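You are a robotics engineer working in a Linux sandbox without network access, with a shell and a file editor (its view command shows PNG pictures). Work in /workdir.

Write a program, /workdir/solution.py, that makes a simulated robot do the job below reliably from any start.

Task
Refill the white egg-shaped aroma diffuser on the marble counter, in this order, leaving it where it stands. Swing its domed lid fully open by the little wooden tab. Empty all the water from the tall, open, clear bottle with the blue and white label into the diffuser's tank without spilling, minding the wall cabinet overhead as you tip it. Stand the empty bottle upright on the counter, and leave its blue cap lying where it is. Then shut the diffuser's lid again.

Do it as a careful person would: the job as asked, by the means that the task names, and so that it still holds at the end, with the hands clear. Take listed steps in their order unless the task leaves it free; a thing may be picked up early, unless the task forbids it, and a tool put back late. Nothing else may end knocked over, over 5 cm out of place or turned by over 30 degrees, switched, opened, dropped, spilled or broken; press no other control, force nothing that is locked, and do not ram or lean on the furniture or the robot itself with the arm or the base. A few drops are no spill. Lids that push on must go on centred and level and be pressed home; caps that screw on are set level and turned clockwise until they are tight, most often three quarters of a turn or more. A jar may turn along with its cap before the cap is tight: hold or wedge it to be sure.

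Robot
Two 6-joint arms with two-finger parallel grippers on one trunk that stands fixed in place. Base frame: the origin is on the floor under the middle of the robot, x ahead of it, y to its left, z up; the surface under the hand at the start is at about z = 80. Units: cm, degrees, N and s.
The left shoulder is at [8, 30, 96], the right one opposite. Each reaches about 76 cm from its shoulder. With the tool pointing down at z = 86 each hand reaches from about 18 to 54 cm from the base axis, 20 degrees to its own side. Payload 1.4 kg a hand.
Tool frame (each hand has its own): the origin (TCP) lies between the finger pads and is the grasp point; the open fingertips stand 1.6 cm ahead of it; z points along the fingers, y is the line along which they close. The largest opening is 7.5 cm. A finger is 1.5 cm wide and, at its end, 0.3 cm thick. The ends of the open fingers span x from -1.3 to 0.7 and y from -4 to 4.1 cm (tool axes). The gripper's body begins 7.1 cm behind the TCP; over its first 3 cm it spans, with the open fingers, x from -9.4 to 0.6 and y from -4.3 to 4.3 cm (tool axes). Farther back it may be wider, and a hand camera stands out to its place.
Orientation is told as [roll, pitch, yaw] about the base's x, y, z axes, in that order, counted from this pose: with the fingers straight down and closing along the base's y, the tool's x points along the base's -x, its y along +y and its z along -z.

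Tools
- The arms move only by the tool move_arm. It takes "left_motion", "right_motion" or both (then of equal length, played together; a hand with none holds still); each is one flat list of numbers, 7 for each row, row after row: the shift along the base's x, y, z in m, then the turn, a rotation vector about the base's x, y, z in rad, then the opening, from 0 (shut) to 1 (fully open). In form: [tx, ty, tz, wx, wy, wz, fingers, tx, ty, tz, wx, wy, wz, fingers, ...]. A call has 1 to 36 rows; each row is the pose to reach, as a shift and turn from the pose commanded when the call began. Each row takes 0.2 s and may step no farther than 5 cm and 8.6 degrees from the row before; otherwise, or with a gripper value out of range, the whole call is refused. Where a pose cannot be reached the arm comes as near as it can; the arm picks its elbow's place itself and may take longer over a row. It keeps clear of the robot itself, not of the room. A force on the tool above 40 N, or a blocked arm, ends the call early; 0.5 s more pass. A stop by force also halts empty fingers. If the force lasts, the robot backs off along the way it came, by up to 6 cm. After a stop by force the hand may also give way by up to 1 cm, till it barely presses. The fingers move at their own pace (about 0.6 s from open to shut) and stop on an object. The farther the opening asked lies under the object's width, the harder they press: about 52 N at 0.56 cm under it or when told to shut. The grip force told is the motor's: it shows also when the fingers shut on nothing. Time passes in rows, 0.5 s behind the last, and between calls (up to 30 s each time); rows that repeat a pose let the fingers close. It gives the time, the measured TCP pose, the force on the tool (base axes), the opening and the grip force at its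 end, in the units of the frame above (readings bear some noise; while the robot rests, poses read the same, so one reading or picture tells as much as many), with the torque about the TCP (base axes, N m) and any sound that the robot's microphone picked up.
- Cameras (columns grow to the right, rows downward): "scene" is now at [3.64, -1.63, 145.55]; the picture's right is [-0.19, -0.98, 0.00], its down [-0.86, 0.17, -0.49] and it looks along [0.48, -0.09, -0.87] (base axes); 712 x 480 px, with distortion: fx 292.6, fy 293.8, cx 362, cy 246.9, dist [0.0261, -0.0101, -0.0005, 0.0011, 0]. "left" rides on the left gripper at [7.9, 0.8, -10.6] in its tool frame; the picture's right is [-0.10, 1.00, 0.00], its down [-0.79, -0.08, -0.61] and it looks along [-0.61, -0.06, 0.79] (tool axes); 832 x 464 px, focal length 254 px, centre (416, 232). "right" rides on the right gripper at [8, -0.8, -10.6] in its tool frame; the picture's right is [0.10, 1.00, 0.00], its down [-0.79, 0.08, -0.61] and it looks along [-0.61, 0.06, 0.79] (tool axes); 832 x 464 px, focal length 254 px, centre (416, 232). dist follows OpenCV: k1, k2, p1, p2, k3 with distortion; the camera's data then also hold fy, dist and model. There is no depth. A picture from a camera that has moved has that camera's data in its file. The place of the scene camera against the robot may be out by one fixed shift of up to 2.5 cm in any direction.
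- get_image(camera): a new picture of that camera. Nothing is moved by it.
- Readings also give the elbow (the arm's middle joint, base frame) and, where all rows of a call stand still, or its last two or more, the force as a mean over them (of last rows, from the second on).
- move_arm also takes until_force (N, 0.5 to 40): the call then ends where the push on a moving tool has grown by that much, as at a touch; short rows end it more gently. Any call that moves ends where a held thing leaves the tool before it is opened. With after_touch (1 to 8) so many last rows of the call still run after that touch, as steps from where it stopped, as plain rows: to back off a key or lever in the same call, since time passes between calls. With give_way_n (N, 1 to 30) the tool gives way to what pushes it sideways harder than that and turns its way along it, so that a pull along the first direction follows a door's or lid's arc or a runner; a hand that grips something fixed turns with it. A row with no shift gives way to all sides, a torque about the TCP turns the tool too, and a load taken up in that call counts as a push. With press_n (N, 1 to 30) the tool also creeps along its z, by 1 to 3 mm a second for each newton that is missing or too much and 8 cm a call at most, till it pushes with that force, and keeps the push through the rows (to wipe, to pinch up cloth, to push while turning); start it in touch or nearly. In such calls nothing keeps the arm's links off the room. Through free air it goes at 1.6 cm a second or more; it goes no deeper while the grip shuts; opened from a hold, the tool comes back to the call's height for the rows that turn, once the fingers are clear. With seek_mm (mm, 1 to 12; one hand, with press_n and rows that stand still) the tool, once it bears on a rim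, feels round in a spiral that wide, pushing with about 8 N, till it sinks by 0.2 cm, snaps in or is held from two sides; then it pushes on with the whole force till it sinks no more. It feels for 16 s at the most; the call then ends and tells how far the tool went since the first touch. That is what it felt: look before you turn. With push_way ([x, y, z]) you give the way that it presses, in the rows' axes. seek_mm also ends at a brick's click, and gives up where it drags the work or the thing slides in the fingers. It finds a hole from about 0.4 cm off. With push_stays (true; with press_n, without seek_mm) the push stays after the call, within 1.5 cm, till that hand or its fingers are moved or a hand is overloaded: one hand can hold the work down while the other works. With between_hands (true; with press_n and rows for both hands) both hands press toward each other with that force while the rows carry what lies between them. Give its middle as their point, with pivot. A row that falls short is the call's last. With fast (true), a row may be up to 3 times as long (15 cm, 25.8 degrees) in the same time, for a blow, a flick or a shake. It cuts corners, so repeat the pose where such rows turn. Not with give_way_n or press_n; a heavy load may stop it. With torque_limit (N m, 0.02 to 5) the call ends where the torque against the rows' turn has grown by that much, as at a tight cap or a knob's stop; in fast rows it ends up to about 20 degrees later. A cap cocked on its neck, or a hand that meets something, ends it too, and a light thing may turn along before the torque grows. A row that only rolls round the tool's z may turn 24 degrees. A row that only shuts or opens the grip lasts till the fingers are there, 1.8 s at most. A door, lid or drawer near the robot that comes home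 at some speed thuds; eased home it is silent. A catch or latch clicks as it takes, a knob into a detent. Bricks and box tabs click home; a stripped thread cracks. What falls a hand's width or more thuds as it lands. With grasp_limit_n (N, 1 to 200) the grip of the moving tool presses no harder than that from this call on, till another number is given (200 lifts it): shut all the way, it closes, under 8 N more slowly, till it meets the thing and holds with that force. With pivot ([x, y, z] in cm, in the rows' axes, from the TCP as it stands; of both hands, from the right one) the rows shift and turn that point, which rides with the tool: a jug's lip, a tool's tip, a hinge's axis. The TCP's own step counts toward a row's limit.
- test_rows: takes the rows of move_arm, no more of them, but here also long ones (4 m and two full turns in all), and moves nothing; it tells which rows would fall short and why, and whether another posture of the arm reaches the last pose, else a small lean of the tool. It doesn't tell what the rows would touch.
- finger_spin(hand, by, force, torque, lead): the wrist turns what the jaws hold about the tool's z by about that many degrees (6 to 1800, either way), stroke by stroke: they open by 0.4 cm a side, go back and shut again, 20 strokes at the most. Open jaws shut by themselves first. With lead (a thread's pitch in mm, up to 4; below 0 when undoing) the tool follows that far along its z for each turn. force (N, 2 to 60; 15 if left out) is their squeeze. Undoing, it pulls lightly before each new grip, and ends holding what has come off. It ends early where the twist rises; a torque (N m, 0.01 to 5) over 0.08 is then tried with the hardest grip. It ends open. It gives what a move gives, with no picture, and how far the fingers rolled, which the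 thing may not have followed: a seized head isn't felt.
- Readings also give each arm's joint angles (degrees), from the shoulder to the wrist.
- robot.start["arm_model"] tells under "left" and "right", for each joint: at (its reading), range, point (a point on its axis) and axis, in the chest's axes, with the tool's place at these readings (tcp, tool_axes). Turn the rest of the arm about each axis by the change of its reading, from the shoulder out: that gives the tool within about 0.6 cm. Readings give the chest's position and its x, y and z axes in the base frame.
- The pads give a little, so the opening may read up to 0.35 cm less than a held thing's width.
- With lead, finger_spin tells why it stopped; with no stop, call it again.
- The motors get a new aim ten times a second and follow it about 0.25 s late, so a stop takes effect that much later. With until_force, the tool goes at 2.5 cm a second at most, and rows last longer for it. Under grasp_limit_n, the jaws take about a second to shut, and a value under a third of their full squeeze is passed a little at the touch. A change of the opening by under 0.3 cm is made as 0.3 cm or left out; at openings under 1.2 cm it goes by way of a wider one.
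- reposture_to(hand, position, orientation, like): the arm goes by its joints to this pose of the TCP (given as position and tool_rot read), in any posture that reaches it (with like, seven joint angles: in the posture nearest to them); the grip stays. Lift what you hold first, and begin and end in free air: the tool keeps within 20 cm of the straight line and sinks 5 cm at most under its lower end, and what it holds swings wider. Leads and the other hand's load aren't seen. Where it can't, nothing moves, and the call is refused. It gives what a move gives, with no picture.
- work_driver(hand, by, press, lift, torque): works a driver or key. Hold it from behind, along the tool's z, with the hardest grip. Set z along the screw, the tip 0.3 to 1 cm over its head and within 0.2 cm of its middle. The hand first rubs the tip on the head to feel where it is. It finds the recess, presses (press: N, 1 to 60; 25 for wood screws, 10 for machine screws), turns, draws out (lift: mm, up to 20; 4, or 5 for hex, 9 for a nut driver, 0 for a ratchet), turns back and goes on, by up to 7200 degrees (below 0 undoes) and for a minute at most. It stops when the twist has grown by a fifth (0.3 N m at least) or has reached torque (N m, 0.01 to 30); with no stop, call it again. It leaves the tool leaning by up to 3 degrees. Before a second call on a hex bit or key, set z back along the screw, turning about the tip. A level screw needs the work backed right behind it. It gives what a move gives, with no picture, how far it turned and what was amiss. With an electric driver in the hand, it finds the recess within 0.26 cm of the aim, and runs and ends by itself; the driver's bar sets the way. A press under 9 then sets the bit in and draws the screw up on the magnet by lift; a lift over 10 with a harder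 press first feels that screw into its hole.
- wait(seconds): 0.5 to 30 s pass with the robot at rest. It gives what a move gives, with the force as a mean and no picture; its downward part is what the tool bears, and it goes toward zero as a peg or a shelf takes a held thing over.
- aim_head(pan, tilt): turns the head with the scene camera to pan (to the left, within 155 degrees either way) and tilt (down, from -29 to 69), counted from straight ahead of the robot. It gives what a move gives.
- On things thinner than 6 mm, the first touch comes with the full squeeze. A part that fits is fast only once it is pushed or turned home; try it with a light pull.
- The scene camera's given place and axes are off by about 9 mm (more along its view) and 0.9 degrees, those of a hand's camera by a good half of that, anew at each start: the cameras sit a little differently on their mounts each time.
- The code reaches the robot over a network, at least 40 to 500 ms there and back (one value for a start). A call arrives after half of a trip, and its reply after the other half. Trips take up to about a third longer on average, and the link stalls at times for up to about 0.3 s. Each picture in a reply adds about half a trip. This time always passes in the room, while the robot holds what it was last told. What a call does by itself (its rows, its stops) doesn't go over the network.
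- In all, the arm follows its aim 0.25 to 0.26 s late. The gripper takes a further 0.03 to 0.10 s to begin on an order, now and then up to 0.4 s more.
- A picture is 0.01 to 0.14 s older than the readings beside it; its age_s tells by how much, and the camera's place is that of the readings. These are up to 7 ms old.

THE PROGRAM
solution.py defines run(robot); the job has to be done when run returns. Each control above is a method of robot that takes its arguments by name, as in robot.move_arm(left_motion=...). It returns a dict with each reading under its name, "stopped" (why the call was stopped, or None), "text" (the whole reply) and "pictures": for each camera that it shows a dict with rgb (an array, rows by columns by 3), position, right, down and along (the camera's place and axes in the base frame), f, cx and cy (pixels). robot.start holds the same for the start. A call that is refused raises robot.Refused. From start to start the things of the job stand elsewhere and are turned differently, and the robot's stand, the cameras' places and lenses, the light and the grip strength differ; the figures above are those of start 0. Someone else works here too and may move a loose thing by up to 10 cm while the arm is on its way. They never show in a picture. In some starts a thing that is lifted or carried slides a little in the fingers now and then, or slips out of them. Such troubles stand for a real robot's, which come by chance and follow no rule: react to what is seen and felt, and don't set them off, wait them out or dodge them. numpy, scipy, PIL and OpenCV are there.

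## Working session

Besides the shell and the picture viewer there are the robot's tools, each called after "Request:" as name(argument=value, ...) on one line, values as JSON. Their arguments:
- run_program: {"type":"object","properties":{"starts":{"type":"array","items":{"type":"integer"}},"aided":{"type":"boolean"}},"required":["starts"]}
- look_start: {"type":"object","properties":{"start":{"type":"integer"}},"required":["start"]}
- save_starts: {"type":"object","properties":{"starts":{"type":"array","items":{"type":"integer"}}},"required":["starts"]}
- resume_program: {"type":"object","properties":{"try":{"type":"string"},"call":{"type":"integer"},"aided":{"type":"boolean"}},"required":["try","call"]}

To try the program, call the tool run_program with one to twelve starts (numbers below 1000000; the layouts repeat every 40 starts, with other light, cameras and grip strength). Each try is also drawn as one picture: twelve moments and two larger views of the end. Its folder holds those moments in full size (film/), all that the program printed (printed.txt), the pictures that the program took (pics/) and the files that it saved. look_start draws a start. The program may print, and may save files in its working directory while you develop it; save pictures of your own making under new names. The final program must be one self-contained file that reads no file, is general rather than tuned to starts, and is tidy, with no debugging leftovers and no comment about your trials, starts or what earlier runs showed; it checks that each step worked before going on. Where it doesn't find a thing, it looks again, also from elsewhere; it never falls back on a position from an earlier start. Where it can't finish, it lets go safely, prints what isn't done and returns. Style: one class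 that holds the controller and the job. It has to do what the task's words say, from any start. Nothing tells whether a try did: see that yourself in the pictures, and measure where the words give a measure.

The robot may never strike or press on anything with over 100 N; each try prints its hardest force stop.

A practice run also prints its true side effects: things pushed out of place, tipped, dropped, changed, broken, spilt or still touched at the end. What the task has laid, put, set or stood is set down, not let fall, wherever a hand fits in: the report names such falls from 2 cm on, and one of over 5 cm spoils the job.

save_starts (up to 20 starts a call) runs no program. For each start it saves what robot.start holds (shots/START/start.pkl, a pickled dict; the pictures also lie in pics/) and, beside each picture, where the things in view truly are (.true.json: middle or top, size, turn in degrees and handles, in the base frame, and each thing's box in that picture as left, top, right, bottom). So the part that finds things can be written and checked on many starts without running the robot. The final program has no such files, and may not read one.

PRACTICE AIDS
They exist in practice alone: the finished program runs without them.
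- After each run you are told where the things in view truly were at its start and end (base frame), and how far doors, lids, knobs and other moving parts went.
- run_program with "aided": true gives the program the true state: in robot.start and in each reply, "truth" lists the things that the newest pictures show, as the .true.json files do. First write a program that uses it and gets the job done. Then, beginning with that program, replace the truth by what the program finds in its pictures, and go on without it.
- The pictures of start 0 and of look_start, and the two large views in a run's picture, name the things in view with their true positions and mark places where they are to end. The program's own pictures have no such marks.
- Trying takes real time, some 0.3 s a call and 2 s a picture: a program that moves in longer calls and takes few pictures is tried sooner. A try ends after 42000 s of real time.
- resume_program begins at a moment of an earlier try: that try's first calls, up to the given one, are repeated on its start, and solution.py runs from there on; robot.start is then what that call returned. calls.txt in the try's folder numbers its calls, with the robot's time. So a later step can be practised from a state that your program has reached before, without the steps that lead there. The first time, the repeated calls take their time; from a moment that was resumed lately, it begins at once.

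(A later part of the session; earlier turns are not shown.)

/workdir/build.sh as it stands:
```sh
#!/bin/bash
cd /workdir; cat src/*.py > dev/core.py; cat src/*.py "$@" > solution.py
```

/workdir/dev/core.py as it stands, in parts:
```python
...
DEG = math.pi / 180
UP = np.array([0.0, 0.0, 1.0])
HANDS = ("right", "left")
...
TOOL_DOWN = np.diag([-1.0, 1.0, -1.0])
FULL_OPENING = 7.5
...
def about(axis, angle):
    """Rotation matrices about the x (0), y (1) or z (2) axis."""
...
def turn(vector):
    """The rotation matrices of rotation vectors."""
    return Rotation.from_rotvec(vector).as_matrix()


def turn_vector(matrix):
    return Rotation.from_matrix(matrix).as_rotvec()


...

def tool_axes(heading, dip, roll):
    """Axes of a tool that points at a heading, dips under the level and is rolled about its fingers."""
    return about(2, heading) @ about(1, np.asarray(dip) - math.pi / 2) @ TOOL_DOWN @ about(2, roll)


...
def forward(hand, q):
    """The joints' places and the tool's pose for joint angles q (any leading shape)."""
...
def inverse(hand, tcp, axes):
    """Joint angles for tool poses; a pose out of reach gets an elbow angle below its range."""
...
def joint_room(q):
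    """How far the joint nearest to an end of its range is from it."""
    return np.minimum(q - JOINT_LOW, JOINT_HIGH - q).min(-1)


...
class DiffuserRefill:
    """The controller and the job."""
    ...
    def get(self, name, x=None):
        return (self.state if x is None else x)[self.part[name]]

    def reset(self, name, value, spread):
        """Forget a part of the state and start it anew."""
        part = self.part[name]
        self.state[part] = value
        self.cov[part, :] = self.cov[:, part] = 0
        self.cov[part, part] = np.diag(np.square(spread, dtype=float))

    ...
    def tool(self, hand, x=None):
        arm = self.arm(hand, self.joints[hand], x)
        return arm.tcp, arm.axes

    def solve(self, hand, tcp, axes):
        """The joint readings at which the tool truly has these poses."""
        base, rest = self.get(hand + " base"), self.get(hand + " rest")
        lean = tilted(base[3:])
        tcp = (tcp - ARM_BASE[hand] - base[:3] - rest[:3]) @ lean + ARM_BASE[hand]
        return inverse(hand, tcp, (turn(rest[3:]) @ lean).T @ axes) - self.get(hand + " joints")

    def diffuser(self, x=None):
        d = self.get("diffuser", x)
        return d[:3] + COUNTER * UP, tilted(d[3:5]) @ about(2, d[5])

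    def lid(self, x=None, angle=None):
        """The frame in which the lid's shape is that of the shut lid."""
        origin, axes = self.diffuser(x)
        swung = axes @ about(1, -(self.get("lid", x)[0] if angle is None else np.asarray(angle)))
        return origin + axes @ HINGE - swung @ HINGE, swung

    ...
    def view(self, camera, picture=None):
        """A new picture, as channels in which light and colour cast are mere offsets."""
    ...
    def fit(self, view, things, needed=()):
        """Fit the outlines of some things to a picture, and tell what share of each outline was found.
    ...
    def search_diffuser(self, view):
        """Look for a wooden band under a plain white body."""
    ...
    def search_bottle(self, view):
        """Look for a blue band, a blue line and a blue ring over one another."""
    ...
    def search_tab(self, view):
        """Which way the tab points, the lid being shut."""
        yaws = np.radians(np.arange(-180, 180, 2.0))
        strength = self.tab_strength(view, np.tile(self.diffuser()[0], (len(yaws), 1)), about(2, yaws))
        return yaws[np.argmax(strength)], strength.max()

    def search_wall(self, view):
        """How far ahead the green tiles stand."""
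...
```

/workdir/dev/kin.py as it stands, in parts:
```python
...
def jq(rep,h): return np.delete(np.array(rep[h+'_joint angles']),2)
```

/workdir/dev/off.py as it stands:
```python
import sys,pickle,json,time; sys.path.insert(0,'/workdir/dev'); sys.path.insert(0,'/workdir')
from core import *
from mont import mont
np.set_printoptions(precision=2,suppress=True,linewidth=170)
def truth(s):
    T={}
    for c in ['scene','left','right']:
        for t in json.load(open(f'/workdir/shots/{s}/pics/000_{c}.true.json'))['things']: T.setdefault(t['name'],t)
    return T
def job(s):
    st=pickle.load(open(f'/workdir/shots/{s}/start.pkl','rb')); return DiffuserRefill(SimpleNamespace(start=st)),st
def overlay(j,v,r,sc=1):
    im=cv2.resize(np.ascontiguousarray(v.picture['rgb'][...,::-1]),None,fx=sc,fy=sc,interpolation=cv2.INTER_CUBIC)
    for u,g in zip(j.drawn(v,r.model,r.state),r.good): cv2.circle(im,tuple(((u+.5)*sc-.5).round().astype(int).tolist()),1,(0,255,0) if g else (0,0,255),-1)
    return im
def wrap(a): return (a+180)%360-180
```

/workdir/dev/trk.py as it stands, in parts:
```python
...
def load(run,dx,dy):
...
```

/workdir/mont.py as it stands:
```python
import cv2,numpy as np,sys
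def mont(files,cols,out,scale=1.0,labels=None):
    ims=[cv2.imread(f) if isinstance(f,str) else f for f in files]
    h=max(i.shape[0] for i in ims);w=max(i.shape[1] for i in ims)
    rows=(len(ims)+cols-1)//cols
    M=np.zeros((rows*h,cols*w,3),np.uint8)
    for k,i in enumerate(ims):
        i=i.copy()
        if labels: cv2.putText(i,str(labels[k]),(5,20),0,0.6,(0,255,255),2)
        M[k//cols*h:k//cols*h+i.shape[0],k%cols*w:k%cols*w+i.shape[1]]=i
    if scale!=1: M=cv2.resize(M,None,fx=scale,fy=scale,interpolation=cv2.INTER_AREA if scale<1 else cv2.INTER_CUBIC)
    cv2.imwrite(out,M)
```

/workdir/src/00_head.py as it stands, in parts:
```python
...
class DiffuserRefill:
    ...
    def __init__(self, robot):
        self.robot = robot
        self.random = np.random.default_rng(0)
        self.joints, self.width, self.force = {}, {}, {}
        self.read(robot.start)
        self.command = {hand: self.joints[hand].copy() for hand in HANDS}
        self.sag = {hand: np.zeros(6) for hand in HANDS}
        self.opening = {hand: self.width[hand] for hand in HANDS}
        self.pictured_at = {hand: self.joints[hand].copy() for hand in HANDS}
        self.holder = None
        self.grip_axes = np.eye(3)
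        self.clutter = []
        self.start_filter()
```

```bash
cd /workdir && cat > dev/e4.py <<'E'
from off import *
import kin
for s in (2,30):
    L=pickle.load(open(f'/workdir/runs/004_start{s}/log.pkl','rb')); prev=None
    for tag,rep,cmd in L:
        if tag!='move': continue
        qc=inverse('right',*cmd['right'])/DEG; q=kin.jq(rep,'right')
        if prev is not None and np.abs(qc-prev).max()>1: print(s,np.sign(qc-prev).astype(int),q-qc, rep['right_contact_force'])
        prev=qc
print(rep['text'])
E
python3 dev/e4.py
```

```text
2 [-1 -1  1 -1 -1 -1] [-0.13  0.41 -0.49  0.68  0.07 -0.01] [5.7, -0.3, 4.9]
2 [ 1 -1  1  1  1 -1] [-0.28  0.64 -0.51 -0.15 -0.29  0.25] [2.0, 0.7, 1.1]
2 [ 1 -1  1 -1  1 -1] [-0.22  0.04 -0.02  0.07 -0.48  0.12] [1.4, 2.5, 1.6]
2 [ 1 -1  1 -1  1 -1] [-0.23  0.35  0.01  0.03 -0.46  0.09] [0.8, 0.9, 2.1]
2 [ 1  1 -1 -1  1  1] [-0.17 -0.76  0.8  -0.08 -0.62 -0.24] [0.5, -3.5, -1.3]
2 [-1  1 -1  1 -1  1] [ 0.19 -0.24 -0.11  0.17  0.44 -0.03] [-2.8, -4.5, -3.3]
2 [-1 -1  1 -1 -1 -1] [ 0.19  0.61 -0.22  0.45  0.41  0.29] [2.2, 2.4, 1.9]
2 [-1 -1  1 -1 -1 -1] [ 0.25  0.91 -0.78  0.54  0.45  0.48] [3.5, 3.3, 2.3]
2 [ 1 -1  1  1 -1 -1] [-0.22  0.22 -0.29 -0.48 -0.02  0.24] [1.7, 1.3, 2.8]
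2 [-1 -1  1 -1 -1 -1] [ 0.26  0.25  0.01 -0.01  0.46  0.34] [2.1, 1.0, 2.8]
2 [-1  1 -1 -1 -1 -1] [ 0.2  -0.35  0.28  0.52  0.41 -0.11] [-2.3, 0.9, -2.0]
2 [ 1  1 -1 -1 -1 -1] [-0.02 -0.6   0.47  0.06  0.46  0.52] [-2.7, 0.2, -1.2]
2 [-1  1 -1  1  1  1] [ 0.03 -0.94  1.11 -0.33 -0.45 -0.28] [-4.4, 0.6, -2.8]
2 [-1  1 -1  1 -1  1] [ 0.19 -0.94  0.91 -0.71  0.32 -0.44] [-5.5, 1.8, -3.7]
2 [ 1  1 -1 -1  1 -1] [ 0.   -0.06 -0.65  0.47 -0.42  0.58] [2.3, -0.2, 1.9]
2 [-1 -1  1 -1 -1  1] [ 0.3   0.3   0.3  -0.16  0.33  0.06] [-1.3, 1.0, -1.7]
2 [-1 -1  1  1  1  1] [ 0.1   0.36  0.08 -0.35 -0.42 -0.44] [3.5, 0.4, 1.5]
2 [-1  1 -1 -1 -1 -1] [ 0.   -0.54  0.47  0.47  0.21  0.04] [-3.2, 2.0, -1.4]
2 [ 1 -1  1 -1  1  1] [-0.21  0.41 -0.5   0.35 -0.35 -0.27] [1.5, -1.9, 3.7]
2 [-1 -1  1 -1 -1  1] [ 0.33 -0.01 -0.35  0.54  0.36 -0.14] [1.4, 0.3, 1.5]
2 [ 1  1 -1 -1  1 -1] [-0.23 -0.66  0.72  0.36 -0.5   0.69] [-1.7, -1.5, -2.2]
2 [-1  1 -1 -1 -1 -1] [ 0.34 -0.59  0.78  0.11  0.44  0.55] [-2.8, -0.7, -1.7]
2 [-1 -1  1  1 -1  1] [ 0.11  0.46 -0.33 -0.42  0.03 -0.28] [0.8, -0.1, -0.5]
2 [-1 -1  1  1 -1  1] [ 0.37  0.48 -0.34 -0.13  0.36 -0.39] [2.9, 0.4, 1.0]
30 [-1 -1  1 -1 -1  1] [ 0.2   0.44 -0.48  0.65  0.44 -0.08] [0.2, 0.3, -0.5]
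30 [ 1  1 -1  1  1  1] [-0.25 -0.86  0.8  -0.18 -0.54 -0.26] [-3.3, -1.1, -2.5]
30 [ 1 -1  1 -1 -1  1] [-0.07  0.36 -0.33  0.43  0.5   0.08] [3.4, 0.9, 2.5]
30 [ 1 -1  1 -1  1 -1] [ 0.    0.16  0.06  0.13 -0.06  0.48] [0.9, -2.5, -1.2]
30 [-1 -1  1 -1 -1 -1] [ 0.29  0.17 -0.1   0.25  0.65  0.27] [1.8, 3.0, 2.2]
30 [-1  1 -1  1 -1 -1] [ 0.07 -0.5   0.65 -0.41  0.44  0.15] [-2.9, 2.5, -3.8]
30 [-1  1 -1 -1 -1 -1] [ 0.06 -0.71  0.95 -0.1   0.28  0.13] [-3.8, 2.4, -3.2]
30 [ 1  1  1 -1 -1 -1] [-0.24 -0.4  -0.14  0.66  0.37  0.49] [-0.8, -1.0, -0.1]
30 [-1 -1  1  1  1 -1] [ 0.3   0.25  0.08 -0.78 -0.39  0.59] [2.8, 0.5, 2.0]
30 [ 1  1 -1 -1 -1  1] [-0.11 -1.34  2.01 -0.31  0.52 -0.34] [-6.2, -0.4, -4.8]
30 [-1  1  1 -1 -1 -1] [ 0.47 -0.17 -1.06  1.07  0.68  0.27] [-4.2, 1.7, -1.1]
30 [-1 -1  1 -1 -1  1] [ 0.24  0.59 -0.14  0.03  0.28 -0.09] [4.5, -1.2, 1.5]
30 [-1 -1  1  1  1  1] [ 0.13  0.49 -0.65 -0.46 -0.04 -0.24] [2.5, 0.0, 2.0]
30 [ 1  1 -1  1  1  1] [-0.49 -0.33  0.65 -0.17 -0.63 -0.49] [-2.2, -1.1, -2.9]
30 [ 1 -1 -1  1  1  1] [-0.2   0.21  0.48 -0.32 -0.12 -0.12] [-0.1, -0.6, -2.2]
30 [ 1 -1  1 -1  1  1] [-0.33  0.14 -0.41  0.36 -0.42 -0.28] [1.2, -1.0, 1.8]
30 [ 1  1  1 -1 -1 -1] [-0.04 -0.18 -0.18  0.12  0.11  0.14] [0.9, -0.3, 2.5]
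30 [ 1  1 -1 -1  1 -1] [ 0.05 -0.41  0.53  0.27  0.01  0.3 ] [-1.6, -2.6, -1.9]
30 [ 1 -1 -1  1  1 -1] [-0.22  0.36  0.69 -0.54 -0.46  0.31] [1.2, -0.7, -2.1]
30 [ 1  1 -1  1  1  1] [-0.14 -0.53  0.72 -0.35 -0.48 -0.22] [0.1, -2.1, -1.0]
30 [ 1  1 -1  1  1  1] [-0.24 -0.62  0.88 -1.08 -0.34 -0.43] [-0.7, -4.8, -2.9]
30 [-1 -1  1 -1 -1  1] [ 0.36  0.32 -0.24  0.45  0.37 -0.16] [3.0, 3.7, 4.0]
30 [-1 -1  1 -1 -1  1] [ 0.25  0.16 -0.36  0.83  0.38 -0.1 ] [0.2, 2.4, 0.5]
taken
```

```bash
cd /workdir && cat > src/20_motion.py <<'E'

    # ------------------------------------------------------------------ moving

    def read(self, reply):
        for hand in HANDS:
            axes = Rotation.from_euler("xyz", reply[hand + "_tool_rot"], degrees=True).as_matrix() @ TOOL_DOWN
            told = np.radians(np.delete(reply[hand + "_joint angles"], 2))
            exact = inverse(hand, np.array(reply[hand + "_position"]), axes)
            self.joints[hand] = exact if np.abs(exact - told).max() < 0.25 * DEG else told
            self.width[hand] = reply[hand + "_gripper_width"]
            self.force[hand] = np.array(reply[hand + "_contact_force"])

    def send(self, hand, path, **options):
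        """Command a row for each posture; tell whether all of them ran."""
        while len(path):
            start, aim = forward(hand, self.command[hand]), forward(hand, path)
            turns = turn_vector(aim.axes @ start.axes.T)
            count = min(36, np.argmax(np.r_[np.linalg.norm(turns, axis=1), math.pi] > 110 * DEG))
            rows = np.column_stack([(aim.tcp - start.tcp) / 100, turns, np.full(len(path), self.opening[hand] / FULL_OPENING)])
            reply = self.robot.move_arm(**{hand + "_motion": rows[:count].ravel().tolist()}, **options)
            self.read(reply)
            if reply["stopped"] or "out of reach" in reply["text"]:
                self.command[hand] = self.joints[hand].copy()
                return False
            self.command[hand], path = path[count - 1], path[count:]
        return True

    def move(self, hand, path, speed=15.0, **options):
        """Go through some postures at up to that many cm a second, starting and ending gently."""
        path = np.vstack([self.command[hand], np.atleast_2d(path) + self.sag[hand]])
        path = along(path, np.linspace(0, 1, 20 * len(path) - 19))
        arm = forward(hand, path)
        turns = np.linalg.norm(turn_vector(arm.axes[1:] @ arm.axes[:-1].transpose(0, 2, 1)), axis=1)
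        steps = np.maximum(np.linalg.norm(np.diff(arm.tcp, axis=0), axis=1), turns * 32)
        reach = np.r_[0, np.cumsum(steps + 1e-9)]
        count = math.ceil(reach[-1] / (0.2 * speed)) + 2
        pace = np.minimum(np.minimum(np.arange(count), np.arange(count)[::-1]) + 1, 3)
        at = np.interp(np.cumsum(pace) / pace.sum() * reach[-1], reach, np.linspace(0, 1, len(path)))
        return self.send(hand, along(path, at), **options)

    @staticmethod
    def spheres(arm, width):
        """Centres and radii of balls that together hold the arm and its hand."""
        half = width / 2
        hand = [(-4.4, 0, z, 3.1) for z in (-10.5, -13.5, -16.5)] + [(8.6, 0, -11.3, 2.4), (4.5, 0, -11.3, 1.0), (1, 0, -11.3, 1.0)]
        hand += [(x, y, -7.0, 1.8) for x in (-7.8, -4.3, -0.7) for y in (-3.2, 0, 3.2)]
        finger = [(0, 0.1, 1.0, 0.75), (-0.3, 0.2, -0.3, 0.95), (-0.2, 0.4, -1.9, 1.0), (-1.9, 0.3, -1.9, 1.0),
                  (-0.3, 0.9, -3.7, 1.3), (-3.2, 0.6, -3.7, 1.4), (-0.4, 1.4, -5.5, 1.5), (-4.2, 1.4, -5.5, 1.6),
                  (-7.7, 1.3, -5.5, 1.7)]
        hand = np.array(hand + [(x, side * (y + half), z, r) for x, y, z, r in finger for side in (1, -1)])
        centres = [arm.tcp[..., None, :] + np.einsum("...ij,kj->...ki", arm.axes, hand[:, :3])]
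        links = [(arm.knuckle + 4.5 * arm.motor, 3.5), (arm.knuckle + 7.5 * arm.motor, 3.8),
                 (arm.wrist + 2 * arm.motor, 4.3), ((arm.wrist + arm.knuckle) / 2 + 2 * arm.motor, 3.5), (arm.elbow, 6.5)]
        links += [(arm.elbow + (arm.wrist - arm.elbow) * t + 2.5 * (1 - t) * UP, 4.6) for t in (0.25, 0.45, 0.65, 0.85)]
        centres.append(np.stack([centre for centre, _ in links], -2))
        return np.concatenate(centres, -2), np.r_[hand[:, 3], [radius for _, radius in links]]
E
python3 - <<'E'
s=open('/workdir/src/00_head.py').read()
s=s.replace('''def tool_axes(''','''def along(points, at):
    """Places on the broken lines through rows of points, with at running from 0 to 1."""
    at = np.asarray(at) * (points.shape[-2] - 1)
    k = np.minimum(at.astype(int), points.shape[-2] - 2)
    return points[..., k, :] + (points[..., k + 1, :] - points[..., k, :]) * (at - k)[..., None]


def tool_axes(''')
open('/workdir/src/00_head.py','w').write(s)
E
cat > dev/x_common.py <<'E'


import pickle
np.set_printoptions(precision=2, suppress=True, linewidth=170)
class Rec:
    def __init__(s, robot): s.r=robot; s.start=robot.start; s.Refused=robot.Refused; s.log=[('start',{},robot.start)]; s.T={}; s.take(robot.start); s.last=robot.start
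    def take(s,rep):
        for t in rep.get('truth',[]): s.T[t['name']]=t
    def __getattr__(s,n):
        f=getattr(s.r,n)
        def g(**kw):
            rep=f(**kw); s.log.append((n,kw,rep)); s.take(rep)
            if 'clock' in rep: s.last=rep
            if rep.get('stopped'): print('  STOPPED',n,rep['stopped'])
            return rep
        return g
    def save(s): pickle.dump(s.log,open('log.pkl','wb'))
def quick_survey(j):
    v=j.view('scene')
    d,sd=j.search_diffuser(v); b,sb=j.search_bottle(v); w,sw=j.search_wall(v)
    j.reset('diffuser',[*d,0,0,0,0],[3,3,.1,.014,.014,.3]); j.reset('bottle',[*b,0,0,0],[3,3,.03,.003,.003]); j.reset('wall',w,[4])
    y,sy=j.search_tab(v); j.state[j.part['diffuser']][5]=y
    r=j.fit(v,('diffuser','bottle')); print(j.get('diffuser'),j.get('bottle'))
def line(j,h,p,R,n=6):
    p0,R0=j.tool(h); t=np.linspace(0,1,n+1)[1:]
    q=j.solve(h,p0+(p-p0)*t[:,None],turn(turn_vector(R@R0.T)*t[:,None])@R0)
    if joint_room(q).min()<0: print('joint room',joint_room(q)/DEG)
    return q
E
cat > dev/x1.py <<'E'
def run(robot):
    rb=Rec(robot); j=DiffuserRefill(rb); h='right'
    try:
        p,R=j.tool(h)
        j.move(h,line(j,h,np.array([30,-30,103.]),tool_axes(0,60*DEG,0)))
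        quick_survey(j)
        o,A=j.diffuser()
        head=math.atan2(A[1,0],A[0,0])+math.pi/2
        R=tool_axes(head+10*DEG,15*DEG,-90*DEG); print('R',R)
        if R[1,0]>0: R=tool_axes(head+10*DEG,15*DEG,90*DEG)
        R=R@about(2,math.pi) if abs(R[1,0])<0 else R
        R=tool_axes(head+10*DEG,15*DEG,90*DEG)
        if R[1,0]<0: R=tool_axes(head+10*DEG,15*DEG,-90*DEG)
        s=-np.sign(R[2,1])
        tip=np.array([0.59,s*j.width[h]/2,1.6])
        def pose(ang,loc):
            lo,L=j.lid(angle=ang); return lo+L@loc-R@tip
        q=line(j,h,pose(0,np.array([6.5,-8,14.])),R); j.move(h,q)
        print(j.fit(j.view(h),('diffuser','bottle'),('diffuser',)).share)
        for loc in ([6.5,-4,11.],[6.3,-1,10.6],[5.1,1,10.6]):
            q=line(j,h,pose(0,np.array(loc)),R); j.move(h,q,speed=6)
            for k in range(4):
                e=q[-1]-j.joints[h]; print('err',e/DEG,forward(h,q[-1]).tcp-forward(h,j.joints[h]).tcp,'cmd',(j.command[h]-j.joints[h])/DEG)
                j.send(h,np.array([j.command[h]+e]*2))
            r=j.fit(j.view(h),('diffuser','bottle'),('diffuser',)); print(r.share)
            lo,L=j.lid(); p,Rt=j.tool(h); print('tip',(p+Rt@tip-lo)@L)
        for ang in (4,8,14,22,32,45):
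            j.move(h,line(j,h,pose(ang*DEG,np.array([5.1,1,11.2])),R),speed=4)
            rb.get_image(camera=h); rb.get_image(camera='scene')
            print(ang,rb.T['aroma diffuser lid']['now'],rb.T['aroma diffuser']['centre'],rb.T['aroma diffuser']['tilt'],j.force[h],(j.command[h]-j.joints[h])/DEG)
        j.move(h,line(j,h,pose(25*DEG,np.array([8,-2,11.2])),R),speed=4); rb.wait(seconds=2)
        rb.get_image(camera=h); rb.get_image(camera='scene')
        print(rb.T['aroma diffuser lid'],rb.T['aroma diffuser'],rb.last['text'])
    finally: rb.save()
E
./build.sh dev/x_common.py dev/x1.py && python3 -c "
import sys; sys.path.insert(0,'dev')
from core import *
np.set_printoptions(precision=2,suppress=True)
print(tool_axes(0,0,0),tool_axes(0,0,90*DEG),tool_axes(0,90*DEG,0))"
```

```text
[[-0.  0.  1.]
 [ 0.  1.  0.]
 [-1.  0. -0.]] [[-0.  0.  1.]
 [ 1.  0.  0.]
 [-0.  1. -0.]] [[-1.  0.  0.]
 [ 0.  1.  0.]
 [ 0.  0. -1.]]
```

Request:
run_program(starts=[30], aided=true)

```text
start 30: the program crashed; ended at 0 s after 1 calls; force stops 0; side effects: none; picture: runs/006_start30/film.png
truly, at the start (base frame, cm): aroma diffuser lid middle [53.9, -19.9, 92.0], turned to -0.0 degrees (shut 0.0, open 105.0); distilled water bottle middle [39.2, -8.2, 89.4], turned 82.0 degrees; aroma diffuser middle [53.9, -19.8, 85.5], turned -20.0 degrees; distilled water bottle cap middle [33.0, -20.0, 80.8], turned 90.0 degrees; aroma diffuser key middle [51.7, -25.8, 82.0], slid to -0.0 (shut 0.0, open 0.3); body lotion bottle middle [50.0, -46.5, 88.7], turned -100.0 degrees; hair dryer middle [58.5, 41.5, 83.4], turned -99.0 degrees; straightener arm middle [45.2, 6.5, 85.1], turned to 9.0 degrees (shut 0.0, open 9.0); pegs drawer middle [47.0,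 -31.5, 63.9], slid to 0.0 (shut 0.0, open 39.0); heat mat middle [47.0, 6.5, 80.2], turned -90.0 degrees; hair straightener middle [47.3, 6.5, 82.1], turned -90.0 degrees; face cloths drawer middle [47.0, 18.5, 63.9], slid to 0.0 (shut 0.0, open 39.0); make-up brush middle [66.0, -42.7, 88.4], turned 85.0 degrees; make-up brush middle [64.8, -46.7, 87.4], turned -169.0 degrees; straightener key middle [58.0, 6.5, 84.1], slid to -0.0 (shut 0.0, open 0.3); hair dryer cord middle [68.2, 37.1, 82.2]
truly, at the end (base frame, cm): aroma diffuser lid middle [53.9, -19.9, 92.0], turned to -0.0 degrees (shut 0.0, open 105.0); distilled water bottle middle [39.2, -8.2, 89.4], turned 82.0 degrees; aroma diffuser middle [53.9, -19.8, 85.5], turned -20.0 degrees; distilled water bottle cap middle [33.0, -20.0, 80.8], turned 90.0 degrees; aroma diffuser key middle [51.7, -25.8, 82.0], slid to -0.0 (shut 0.0, open 0.3); body lotion bottle middle [50.0, -46.5, 88.7], turned -100.0 degrees; hair dryer middle [58.5, 41.5, 83.4], turned -99.0 degrees; straightener arm middle [45.2, 6.5, 85.1], turned to 9.0 degrees (shut 0.0, open 9.0); pegs drawer middle [47.0, -31.5, 63.9], slid to 0.0 (shut 0.0, open 39.0); heat mat middle [47.0, 6.5, 80.2], turned -90.0 degrees; hair straightener middle [47.3, 6.5, 82.1], turned -90.0 degrees; face cloths drawer middle [47.0, 18.5, 63.9], slid to 0.0 (shut 0.0, open 39.0); make-up brush middle [66.0, -42.7, 88.4], turned 85.0 degrees; make-up brush middle [64.8, -46.7, 87.4], turned -169.0 degrees; straightener key middle [58.0, 6.5, 84.1], slid to -0.0 (shut 0.0, open 0.3); hair dryer cord middle [68.2, 37.1, 82.2]
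truly, parts that move: aroma diffuser lid turns from 0 (shut) to 105 (open) degrees: -0 at the start, -0 to -0 on the way, -0 at the end; aroma diffuser key slides from 0 (shut) to 3 (open) mm: -0 at the start, -0 to -0 on the way, -0 at the end; straightener arm turns from 0 (shut) to 9 (open) degrees: 9 at the start, 9 to 9 on the way, 9 at the end; pegs drawer slides from 0 (shut) to 390 (open) mm: 0 at the start, 0 to 0 on the way, 0 at the end; face cloths drawer slides from 0 (shut) to 390 (open) mm: 0 at the start, 0 to 0 on the way, 0 at the end; straightener key slides from 0 (shut) to 3 (open) mm: -0 at the start, -0 to -0 on the way, -0 at the end
Traceback (most recent call last):
  File "solution.py", line 735, in run
    j.move(h,line(j,h,np.array([30,-30,103.]),tool_axes(0,60*DEG,0)))
    ~~~~~~^^^^^^^^^^^^^^^^^^^^^^^^^^^^^^^^^^^^^^^^^^^^^^^^^^^^^^^^^^^
  File "solution.py", line 685, in move
    return self.send(hand, along(path, at), **options)
           ~~~~~~~~~^^^^^^^^^^^^^^^^^^^^^^^^^^^^^^^^^^
  File "solution.py", line 666, in send
    reply = self.robot.move_arm(**{hand + "_motion": rows[:count].ravel().tolist()}, **options)
  File "solution.py", line 714, in g
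    rep=f(**kw); s.log.append((n,kw,rep)); s.take(rep)
Refused: 1.0013333333333334 is not a number from 0 to 1
```

```bash
cd /workdir && sed -i 's/self.opening = {hand: self.width\[hand\] for hand in HANDS}/self.opening = {hand: FULL_OPENING for hand in HANDS}/' src/00_head.py && ./build.sh dev/x_common.py dev/x1.py
```

```text
(no output)
```

Request:
run_program(starts=[30], aided=true)

```text
start 30: the program ran to its end; ended at 49 s after 44 calls; force stops 0; side effects: none; picture: runs/007_start30/film.png
truly, at the start (base frame, cm): aroma diffuser lid middle [53.9, -19.9, 92.0], turned to -0.0 degrees (shut 0.0, open 105.0); distilled water bottle middle [39.2, -8.2, 89.4], turned 82.0 degrees; aroma diffuser middle [53.9, -19.8, 85.5], turned -20.0 degrees; distilled water bottle cap middle [33.0, -20.0, 80.8], turned 90.0 degrees; aroma diffuser key middle [51.7, -25.8, 82.0], slid to -0.0 (shut 0.0, open 0.3); body lotion bottle middle [50.0, -46.5, 88.7], turned -100.0 degrees; hair dryer middle [58.5, 41.5, 83.4], turned -99.0 degrees; straightener arm middle [45.2, 6.5, 85.1], turned to 9.0 degrees (shut 0.0, open 9.0); pegs drawer middle [47.0, -31.5, 63.9], slid to 0.0 (shut 0.0, open 39.0); heat mat middle [47.0, 6.5, 80.2], turned -90.0 degrees; hair straightener middle [47.3, 6.5, 82.1], turned -90.0 degrees; face cloths drawer middle [47.0, 18.5, 63.9], slid to 0.0 (shut 0.0, open 39.0); make-up brush middle [66.0, -42.7, 88.4], turned 85.0 degrees; make-up brush middle [64.8, -46.7, 87.4], turned -169.0 degrees; straightener key middle [58.0, 6.5, 84.1], slid to -0.0 (shut 0.0, open 0.3); hair dryer cord middle [68.2, 37.1, 82.2]
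truly, at the end (base frame, cm): aroma diffuser lid middle [54.5, -18.8, 94.4], turned to 31.0 degrees (shut 0.0, open 105.0); distilled water bottle middle [39.2, -8.2, 89.4], turned 82.0 degrees; aroma diffuser middle [54.2, -19.7, 85.5], turned -18.0 degrees; aroma diffuser key middle [52.2, -25.8, 82.0], slid to -0.0 (shut 0.0, open 0.3); body lotion bottle pump middle [49.2, -46.4, 99.7], slid to -0.0 (shut 0.0, open 1.4); hair dryer middle [58.5, 41.5, 83.4], turned -99.0 degrees; hair spray can cap middle [70.0, -33.5, 100.0], turned -95.0 degrees; straightener arm middle [45.2, 6.5, 85.1], turned to 9.0 degrees (shut 0.0, open 9.0); body lotion bottle middle [50.0, -46.5, 88.7], turned -100.0 degrees; hair spray can middle [70.0, -33.5, 89.8], turned -95.0 degrees; make-up brush middle [66.0, -42.7, 88.4], turned 85.0 degrees; heat mat middle [47.0, 6.5, 80.2], turned -90.0 degrees; hair straightener middle [47.3, 6.5, 82.1], turned -90.0 degrees; distilled water bottle cap middle [33.0, -20.0, 80.8], turned 90.0 degrees; face cloths drawer middle [47.0, 18.5, 63.9], slid to 0.0 (shut 0.0, open 39.0); make-up brush middle [64.8, -46.7, 87.4], turned -169.0 degrees
truly, parts that move: aroma diffuser lid turns from 0 (shut) to 105 (open) degrees: -0 at the start, -0 to 31 on the way, 31 at the end; aroma diffuser key slides from 0 (shut) to 3 (open) mm: -0 at the start, -0 to -0 on the way, -0 at the end; straightener arm turns from 0 (shut) to 9 (open) degrees: 9 at the start, 9 to 9 on the way, 9 at the end; pegs drawer slides from 0 (shut) to 390 (open) mm: 0 at the start, 0 to 0 on the way, 0 at the end; face cloths drawer slides from 0 (shut) to 390 (open) mm: 0 at the start, 0 to 0 on the way, 0 at the end; straightener key slides from 0 (shut) to 3 (open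) mm: -0 at the start, -0 to -0 on the way, -0 at the end; body lotion bottle pump slides from 0 (shut) to 14 (open) mm: -0 at the start, -0 to -0 on the way, -0 at the end
float64(0.5454545454545454), 'dome': np.float64(0.05263157894736842), 'band': 0.0, 'ring': 0.0, 'tiles': 0.0, 'fingers': np.float64(0.975)}
tip [ 6.36 -1.01 10.36]
err [-0.05  0.43 -0.57  0.53  0.02  0.14] [ 0.2  -0.03 -0.17] cmd [-0.05  0.43 -0.57  0.53  0.02  0.14]
err [ 0.07 -0.03 -0.21  0.54  0.11  0.25] [ 0.04  0.03 -0.04] cmd [ 0.03  0.4  -0.77  1.06  0.13  0.39]
err [ 0.12 -0.03  0.21 -0.7   0.17 -0.15] [-0.01  0.05  0.16] cmd [ 0.15  0.37 -0.57  0.37  0.31  0.24]
err [ 0.07  0.01  0.29 -0.83  0.09 -0.07] [-0.03  0.03  0.13] cmd [ 0.22  0.38 -0.28 -0.46  0.4   0.17]
{'diffuser': np.float64(0.7464788732394366), 'bottle': 0.0, 'tab': np.float64(0.7894736842105263), 'foot': np.float64(0.8888888888888888), 'dome': np.float64(0.18421052631578946), 'band': 0.0, 'ring': 0.0, 'tiles': 0.0, 'fingers': np.float64(0.9)}
tip [ 5.14  1.09 10.72]
4 0.3 [53.9, -19.8, 85.5] 0 [-0.2 -1.1 -2.8] [ 0.26 -0.75 -0.54  0.08  0.18  0.31]
8 1.1 [53.9, -19.8, 85.5] 0 [ 1.1 -0.7 -2.5] [ 0.33 -1.   -0.65 -0.29  0.13  0.29]
14 3.9 [53.9, -19.8, 85.5] 0 [-0.9 -1.3 -2.8] [ 0.54 -0.88 -0.85 -0.78 -0.14  0.43]
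22 10.8 [54.1, -19.8, 85.5] 0 [-1.6 -2.8 -4.3] [ 0.51 -0.75 -0.69 -0.85 -0.87  0.59]
32 18.6 [54.3, -19.7, 85.7] 2 [-0.6 -2.3 -0.1] [ 0.5  -0.75 -0.51 -0.78 -1.    0.62]
45 26.6 [54.5, -19.4, 86.0] 6 [-0.5 -2.9 -4.1] [ 0.52 -0.91 -0.43 -0.26 -0.86  0.34]
{'name': 'aroma diffuser lid', 'centre': [54.5, -18.8, 94.4], 'handles': [[53.0, -23.3, 96.7]], 'moves': 'turns', 'axis': [-0.95, 0.31, 0.0], 'pivot': [55.7, -15.2, 91.1], 'now': 31.0, 'shut_open': [0.0, 105.0]} {'name': 'aroma diffuser', 'centre': [54.2, -19.7, 85.5], 'size': [12.4, 12.4, 11.0], 'yaw': -18.0, 'tilt': 0, 'foot_top_z': [80.0, 91.0]} clock: 48.7
left_position: [39.72, 29.71, 88.49]
left_tool_rot: [-0.4, -0.1, -0.7]
left_contact_force: [0.8, -0.3, -0.4]
left_mean force: [0.06, -0.12, -0.15]
left_torque: [0.01, 0.02, 0.02]
left_gripper_width: 7.51
left_grasp_force: 0.2
left_joint angles: [0.3, 26.7, 0.0, 93.3, 59.9, 89.6, -0.3]
left_elbow: [19.9, 29.9, 119.58]
right_position: [50.05, -25.7, 99.32]
right_tool_rot: [71.7, -1.3, -99.9]
right_contact_force: [4.3, 2.0, -0.5]
right_mean force: [3.44, 1.34, -0.35]
right_torque: [0.04, 0.04, -0.02]
right_gripper_width: 7.51
right_grasp_force: 0.1
right_joint angles: [5.7, -2.4, 0.0, 143.6, -32.2, 105.2, 93.8]
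right_elbow: [6.9, -29.89, 122.41]
chest position: [-0.0, 0.03, 96.0]
chest axes: [[1.0, 0.0, 0.0], [0.0, 1.0, 0.0], [0.0, 0.0, 1.0]]
head pan, tilt: [-32.7, 60.9]
```

```bash
cd /workdir && head -c 3000 runs/007_start30/printed.txt; ls runs/007_start30/pics | grep png; python3 -c "
from mont import mont; import glob
f=sorted(glob.glob('runs/007_start30/pics/*right.png')); print(len(f)); mont(f[-8:],2,'v/a.png',0.9)"
```

```text
[ 54.91 -20.53  -0.     0.    -0.    -1.88] [40.01 -8.81 -0.   -0.    0.  ]
R [[-0.13 -0.26  0.96]
 [-0.99  0.03 -0.13]
 [-0.   -0.97 -0.26]]
{'diffuser': np.float64(0.7019230769230769), 'bottle': 0.0, 'tab': np.float64(0.5), 'foot': np.float64(0.5128205128205128), 'dome': np.float64(0.17142857142857143), 'band': 0.0, 'ring': 0.0, 'tiles': 0.0, 'fingers': np.float64(1.0)}
err [-0.12  0.65 -0.91 -0.12  0.05  0.07] [ 0.45 -0.05  0.19] cmd [-0.12  0.65 -0.91 -0.12  0.05  0.07]
err [-0.1   0.    0.33 -0.11 -0.1  -0.02] [-0.15 -0.06 -0.18] cmd [-0.21  0.65 -0.58 -0.23 -0.04  0.05]
err [-0.07 -0.04  0.35 -0.07 -0.07 -0.02] [-0.16 -0.05 -0.17] cmd [-0.29  0.61 -0.23 -0.3  -0.11  0.03]
err [ 0.11 -0.43  0.36  0.43  0.22  0.  ] [-0.22 -0.01 -0.11] cmd [-0.18  0.18  0.13  0.13  0.1   0.03]
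{'diffuser': np.float64(0.8252427184466019), 'bottle': 0.0, 'tab': np.float64(0.88), 'foot': np.float64(0.631578947368421), 'dome': np.float64(0.07142857142857142), 'band': 0.0, 'ring': 0.0, 'tiles': 0.0, 'fingers': np.float64(0.975)}
tip [ 6.6  -3.74 10.97]
err [-0.32  0.42 -0.48  0.3  -0.31 -0.27] [ 0.19 -0.14 -0.13] cmd [-0.32  0.42 -0.48  0.3  -0.31 -0.27]
err [ 0.06 -0.24  0.07  0.12  0.   -0.03] [-0.04  0.04  0.09] cmd [-0.26  0.18 -0.42  0.41 -0.3  -0.3 ]
err [ 0.06 -0.22  0.05  0.02  0.01 -0.05] [-0.02  0.04  0.13] cmd [-0.21 -0.05 -0.37  0.43 -0.29 -0.35]
err [-0.06 -0.36  0.19 -0.2   0.01 -0.1 ] [-0.05 -0.05  0.22] cmd [-0.26 -0.4  -0.18  0.23 -0.28 -0.45]
{'diffuser': np.float64(0.7578947368421053), 'bottle': 0.0, 'tab': np.float64(0.8333333333333334), 'foot': np.float64(0.5454545454545454), 'dome': np.float64(0.05263157894736842), 'band': 0.0, 'ring': 0.0, 'tiles': 0.0, 'fingers': np.float64(0.975)}
tip [ 6.36 -1.01 10.36]
err [-0.05  0.43 -0.57  0.53  0.02  0.14] [ 0.2  -0.03 -0.17] cmd [-0.05  0.43 -0.57  0.53  0.02  0.14]
err [ 0.07 -0.03 -0.21  0.54  0.11  0.25] [ 0.04  0.03 -0.04] cmd [ 0.03  0.4  -0.77  1.06  0.13  0.39]
err [ 0.12 -0.03  0.21 -0.7   0.17 -0.15] [-0.01  0.05  0.16] cmd [ 0.15  0.37 -0.57  0.37  0.31  0.24]
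err [ 0.07  0.01  0.29 -0.83  0.09 -0.07] [-0.03  0.03  0.13] cmd [ 0.22  0.38 -0.28 -0.46  0.4   0.17]
{'diffuser': np.float64(0.7464788732394366), 'bottle': 0.0, 'tab': np.float64(0.7894736842105263), 'foot': np.float64(0.8888888888888888), 'dome': np.float64(0.18421052631578946), 'band': 0.0, 'ring': 0.0, 'tiles': 0.0, 'fingers': np.float64(0.9)}
tip [ 5.14  1.09 10.72]
4 0.3 [53.9, -19.8, 85.5] 0 [-0.2 -1.1 -2.8] [ 0.26 -0.75 -0.54  0.08  0.18  0.31]
8 1.1 [53.9, -19.8, 85.5] 0 [ 1.1 -0.7 -2.5] [ 0.33 -1.   -0.65 -0.29  0.13  0.29]
14 3.9 [53.9, -19.8, 85.5] 0 [-0.9 -1.3 -2.8] [ 0.54 -0.88 -0.85 -0.78 -0.14  0.43]
22 10.8 [54.1, -19.8, 85.5] 0 [-1.6 -2.8 -4.3] [ 0.51 -0.75 -0.69 -0.85 -0.87  0.59]
32 18.6 [54.3, -19.7, 85.7] 2 [-0.6 -2.3 -0.1] [ 0.5  -0.75 -0.51 -0.78 -1.    0.62]
45 26.6 [54.5, -19.4, 86.0] 6 [-0.5 -2.9 -4.1] [ 0.52 -0.91 -0.43 -0.26 -0.86  0.34]
{'name': 'aroma diffuser lid', 'centre': [54.5, -18.8, 94.4], 'hand000_left.png
000_right.png
000_scene.png
002_scene.png
005_right.png
012_right.png
019_right.png
026_right.png
029_right.png
030_scene.png
032_right.png
033_scene.png
035_right.png
036_scene.png
038_right.png
039_scene.png
041_right.png
042_scene.png
044_right.png
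045_scene.png
049_right.png
050_scene.png
12
```

View /workdir/v/a.png

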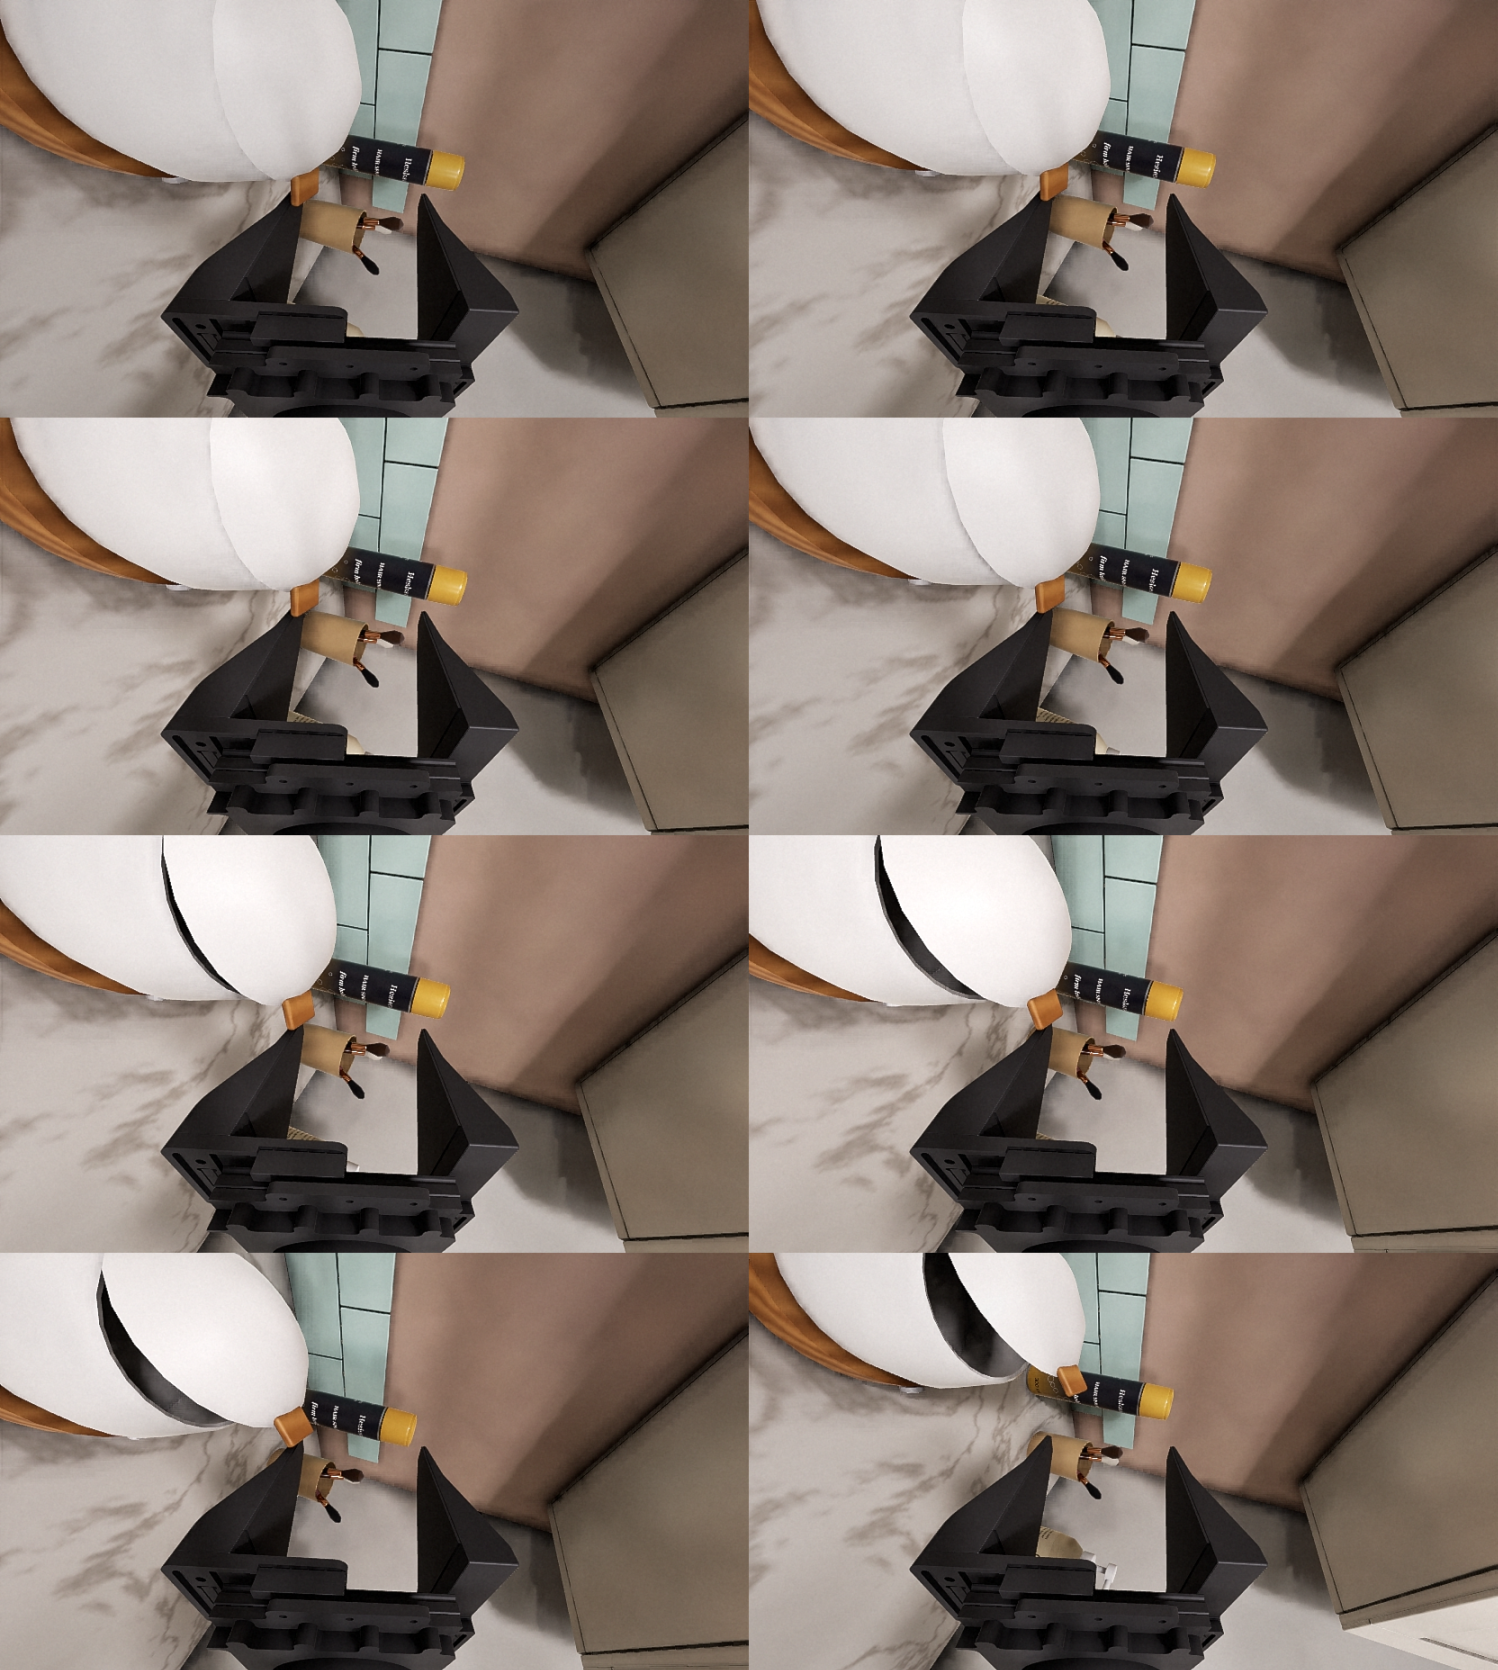

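```bash
cd /workdir && cat > dev/o3.py <<'E'
from off import *
L=pickle.load(open('/workdir/runs/007_start30/log.pkl','rb'))
j=DiffuserRefill(SimpleNamespace(start=L[0][2])); ims=[]; first=True
for n,kw,rep in L[1:]:
    if 'clock' in rep: j.read(rep)
    if n=='get_image':
        c=kw['camera']; v=j.view(c,rep['pictures'][c])
        if first:
            d,sd=j.search_diffuser(v); b,sb=j.search_bottle(v); w,sw=j.search_wall(v)
            j.reset('diffuser',[*d,0,0,0,0],[3,3,.1,.014,.014,.3]); j.reset('bottle',[*b,0,0,0],[3,3,.03,.003,.003]); j.reset('wall',w,[4])
            y,sy=j.search_tab(v); j.state[j.part['diffuser']][5]=y; first=False
        r=j.fit(v,('diffuser','bottle'))
        if c=='right': ims.append(overlay(j,v,r,2)[:560,:1100])
        if len(ims)==4: break
mont(ims[::3],1,'/workdir/v/a.png')
E
python3 dev/o3.py
```

```text
(no output)
```

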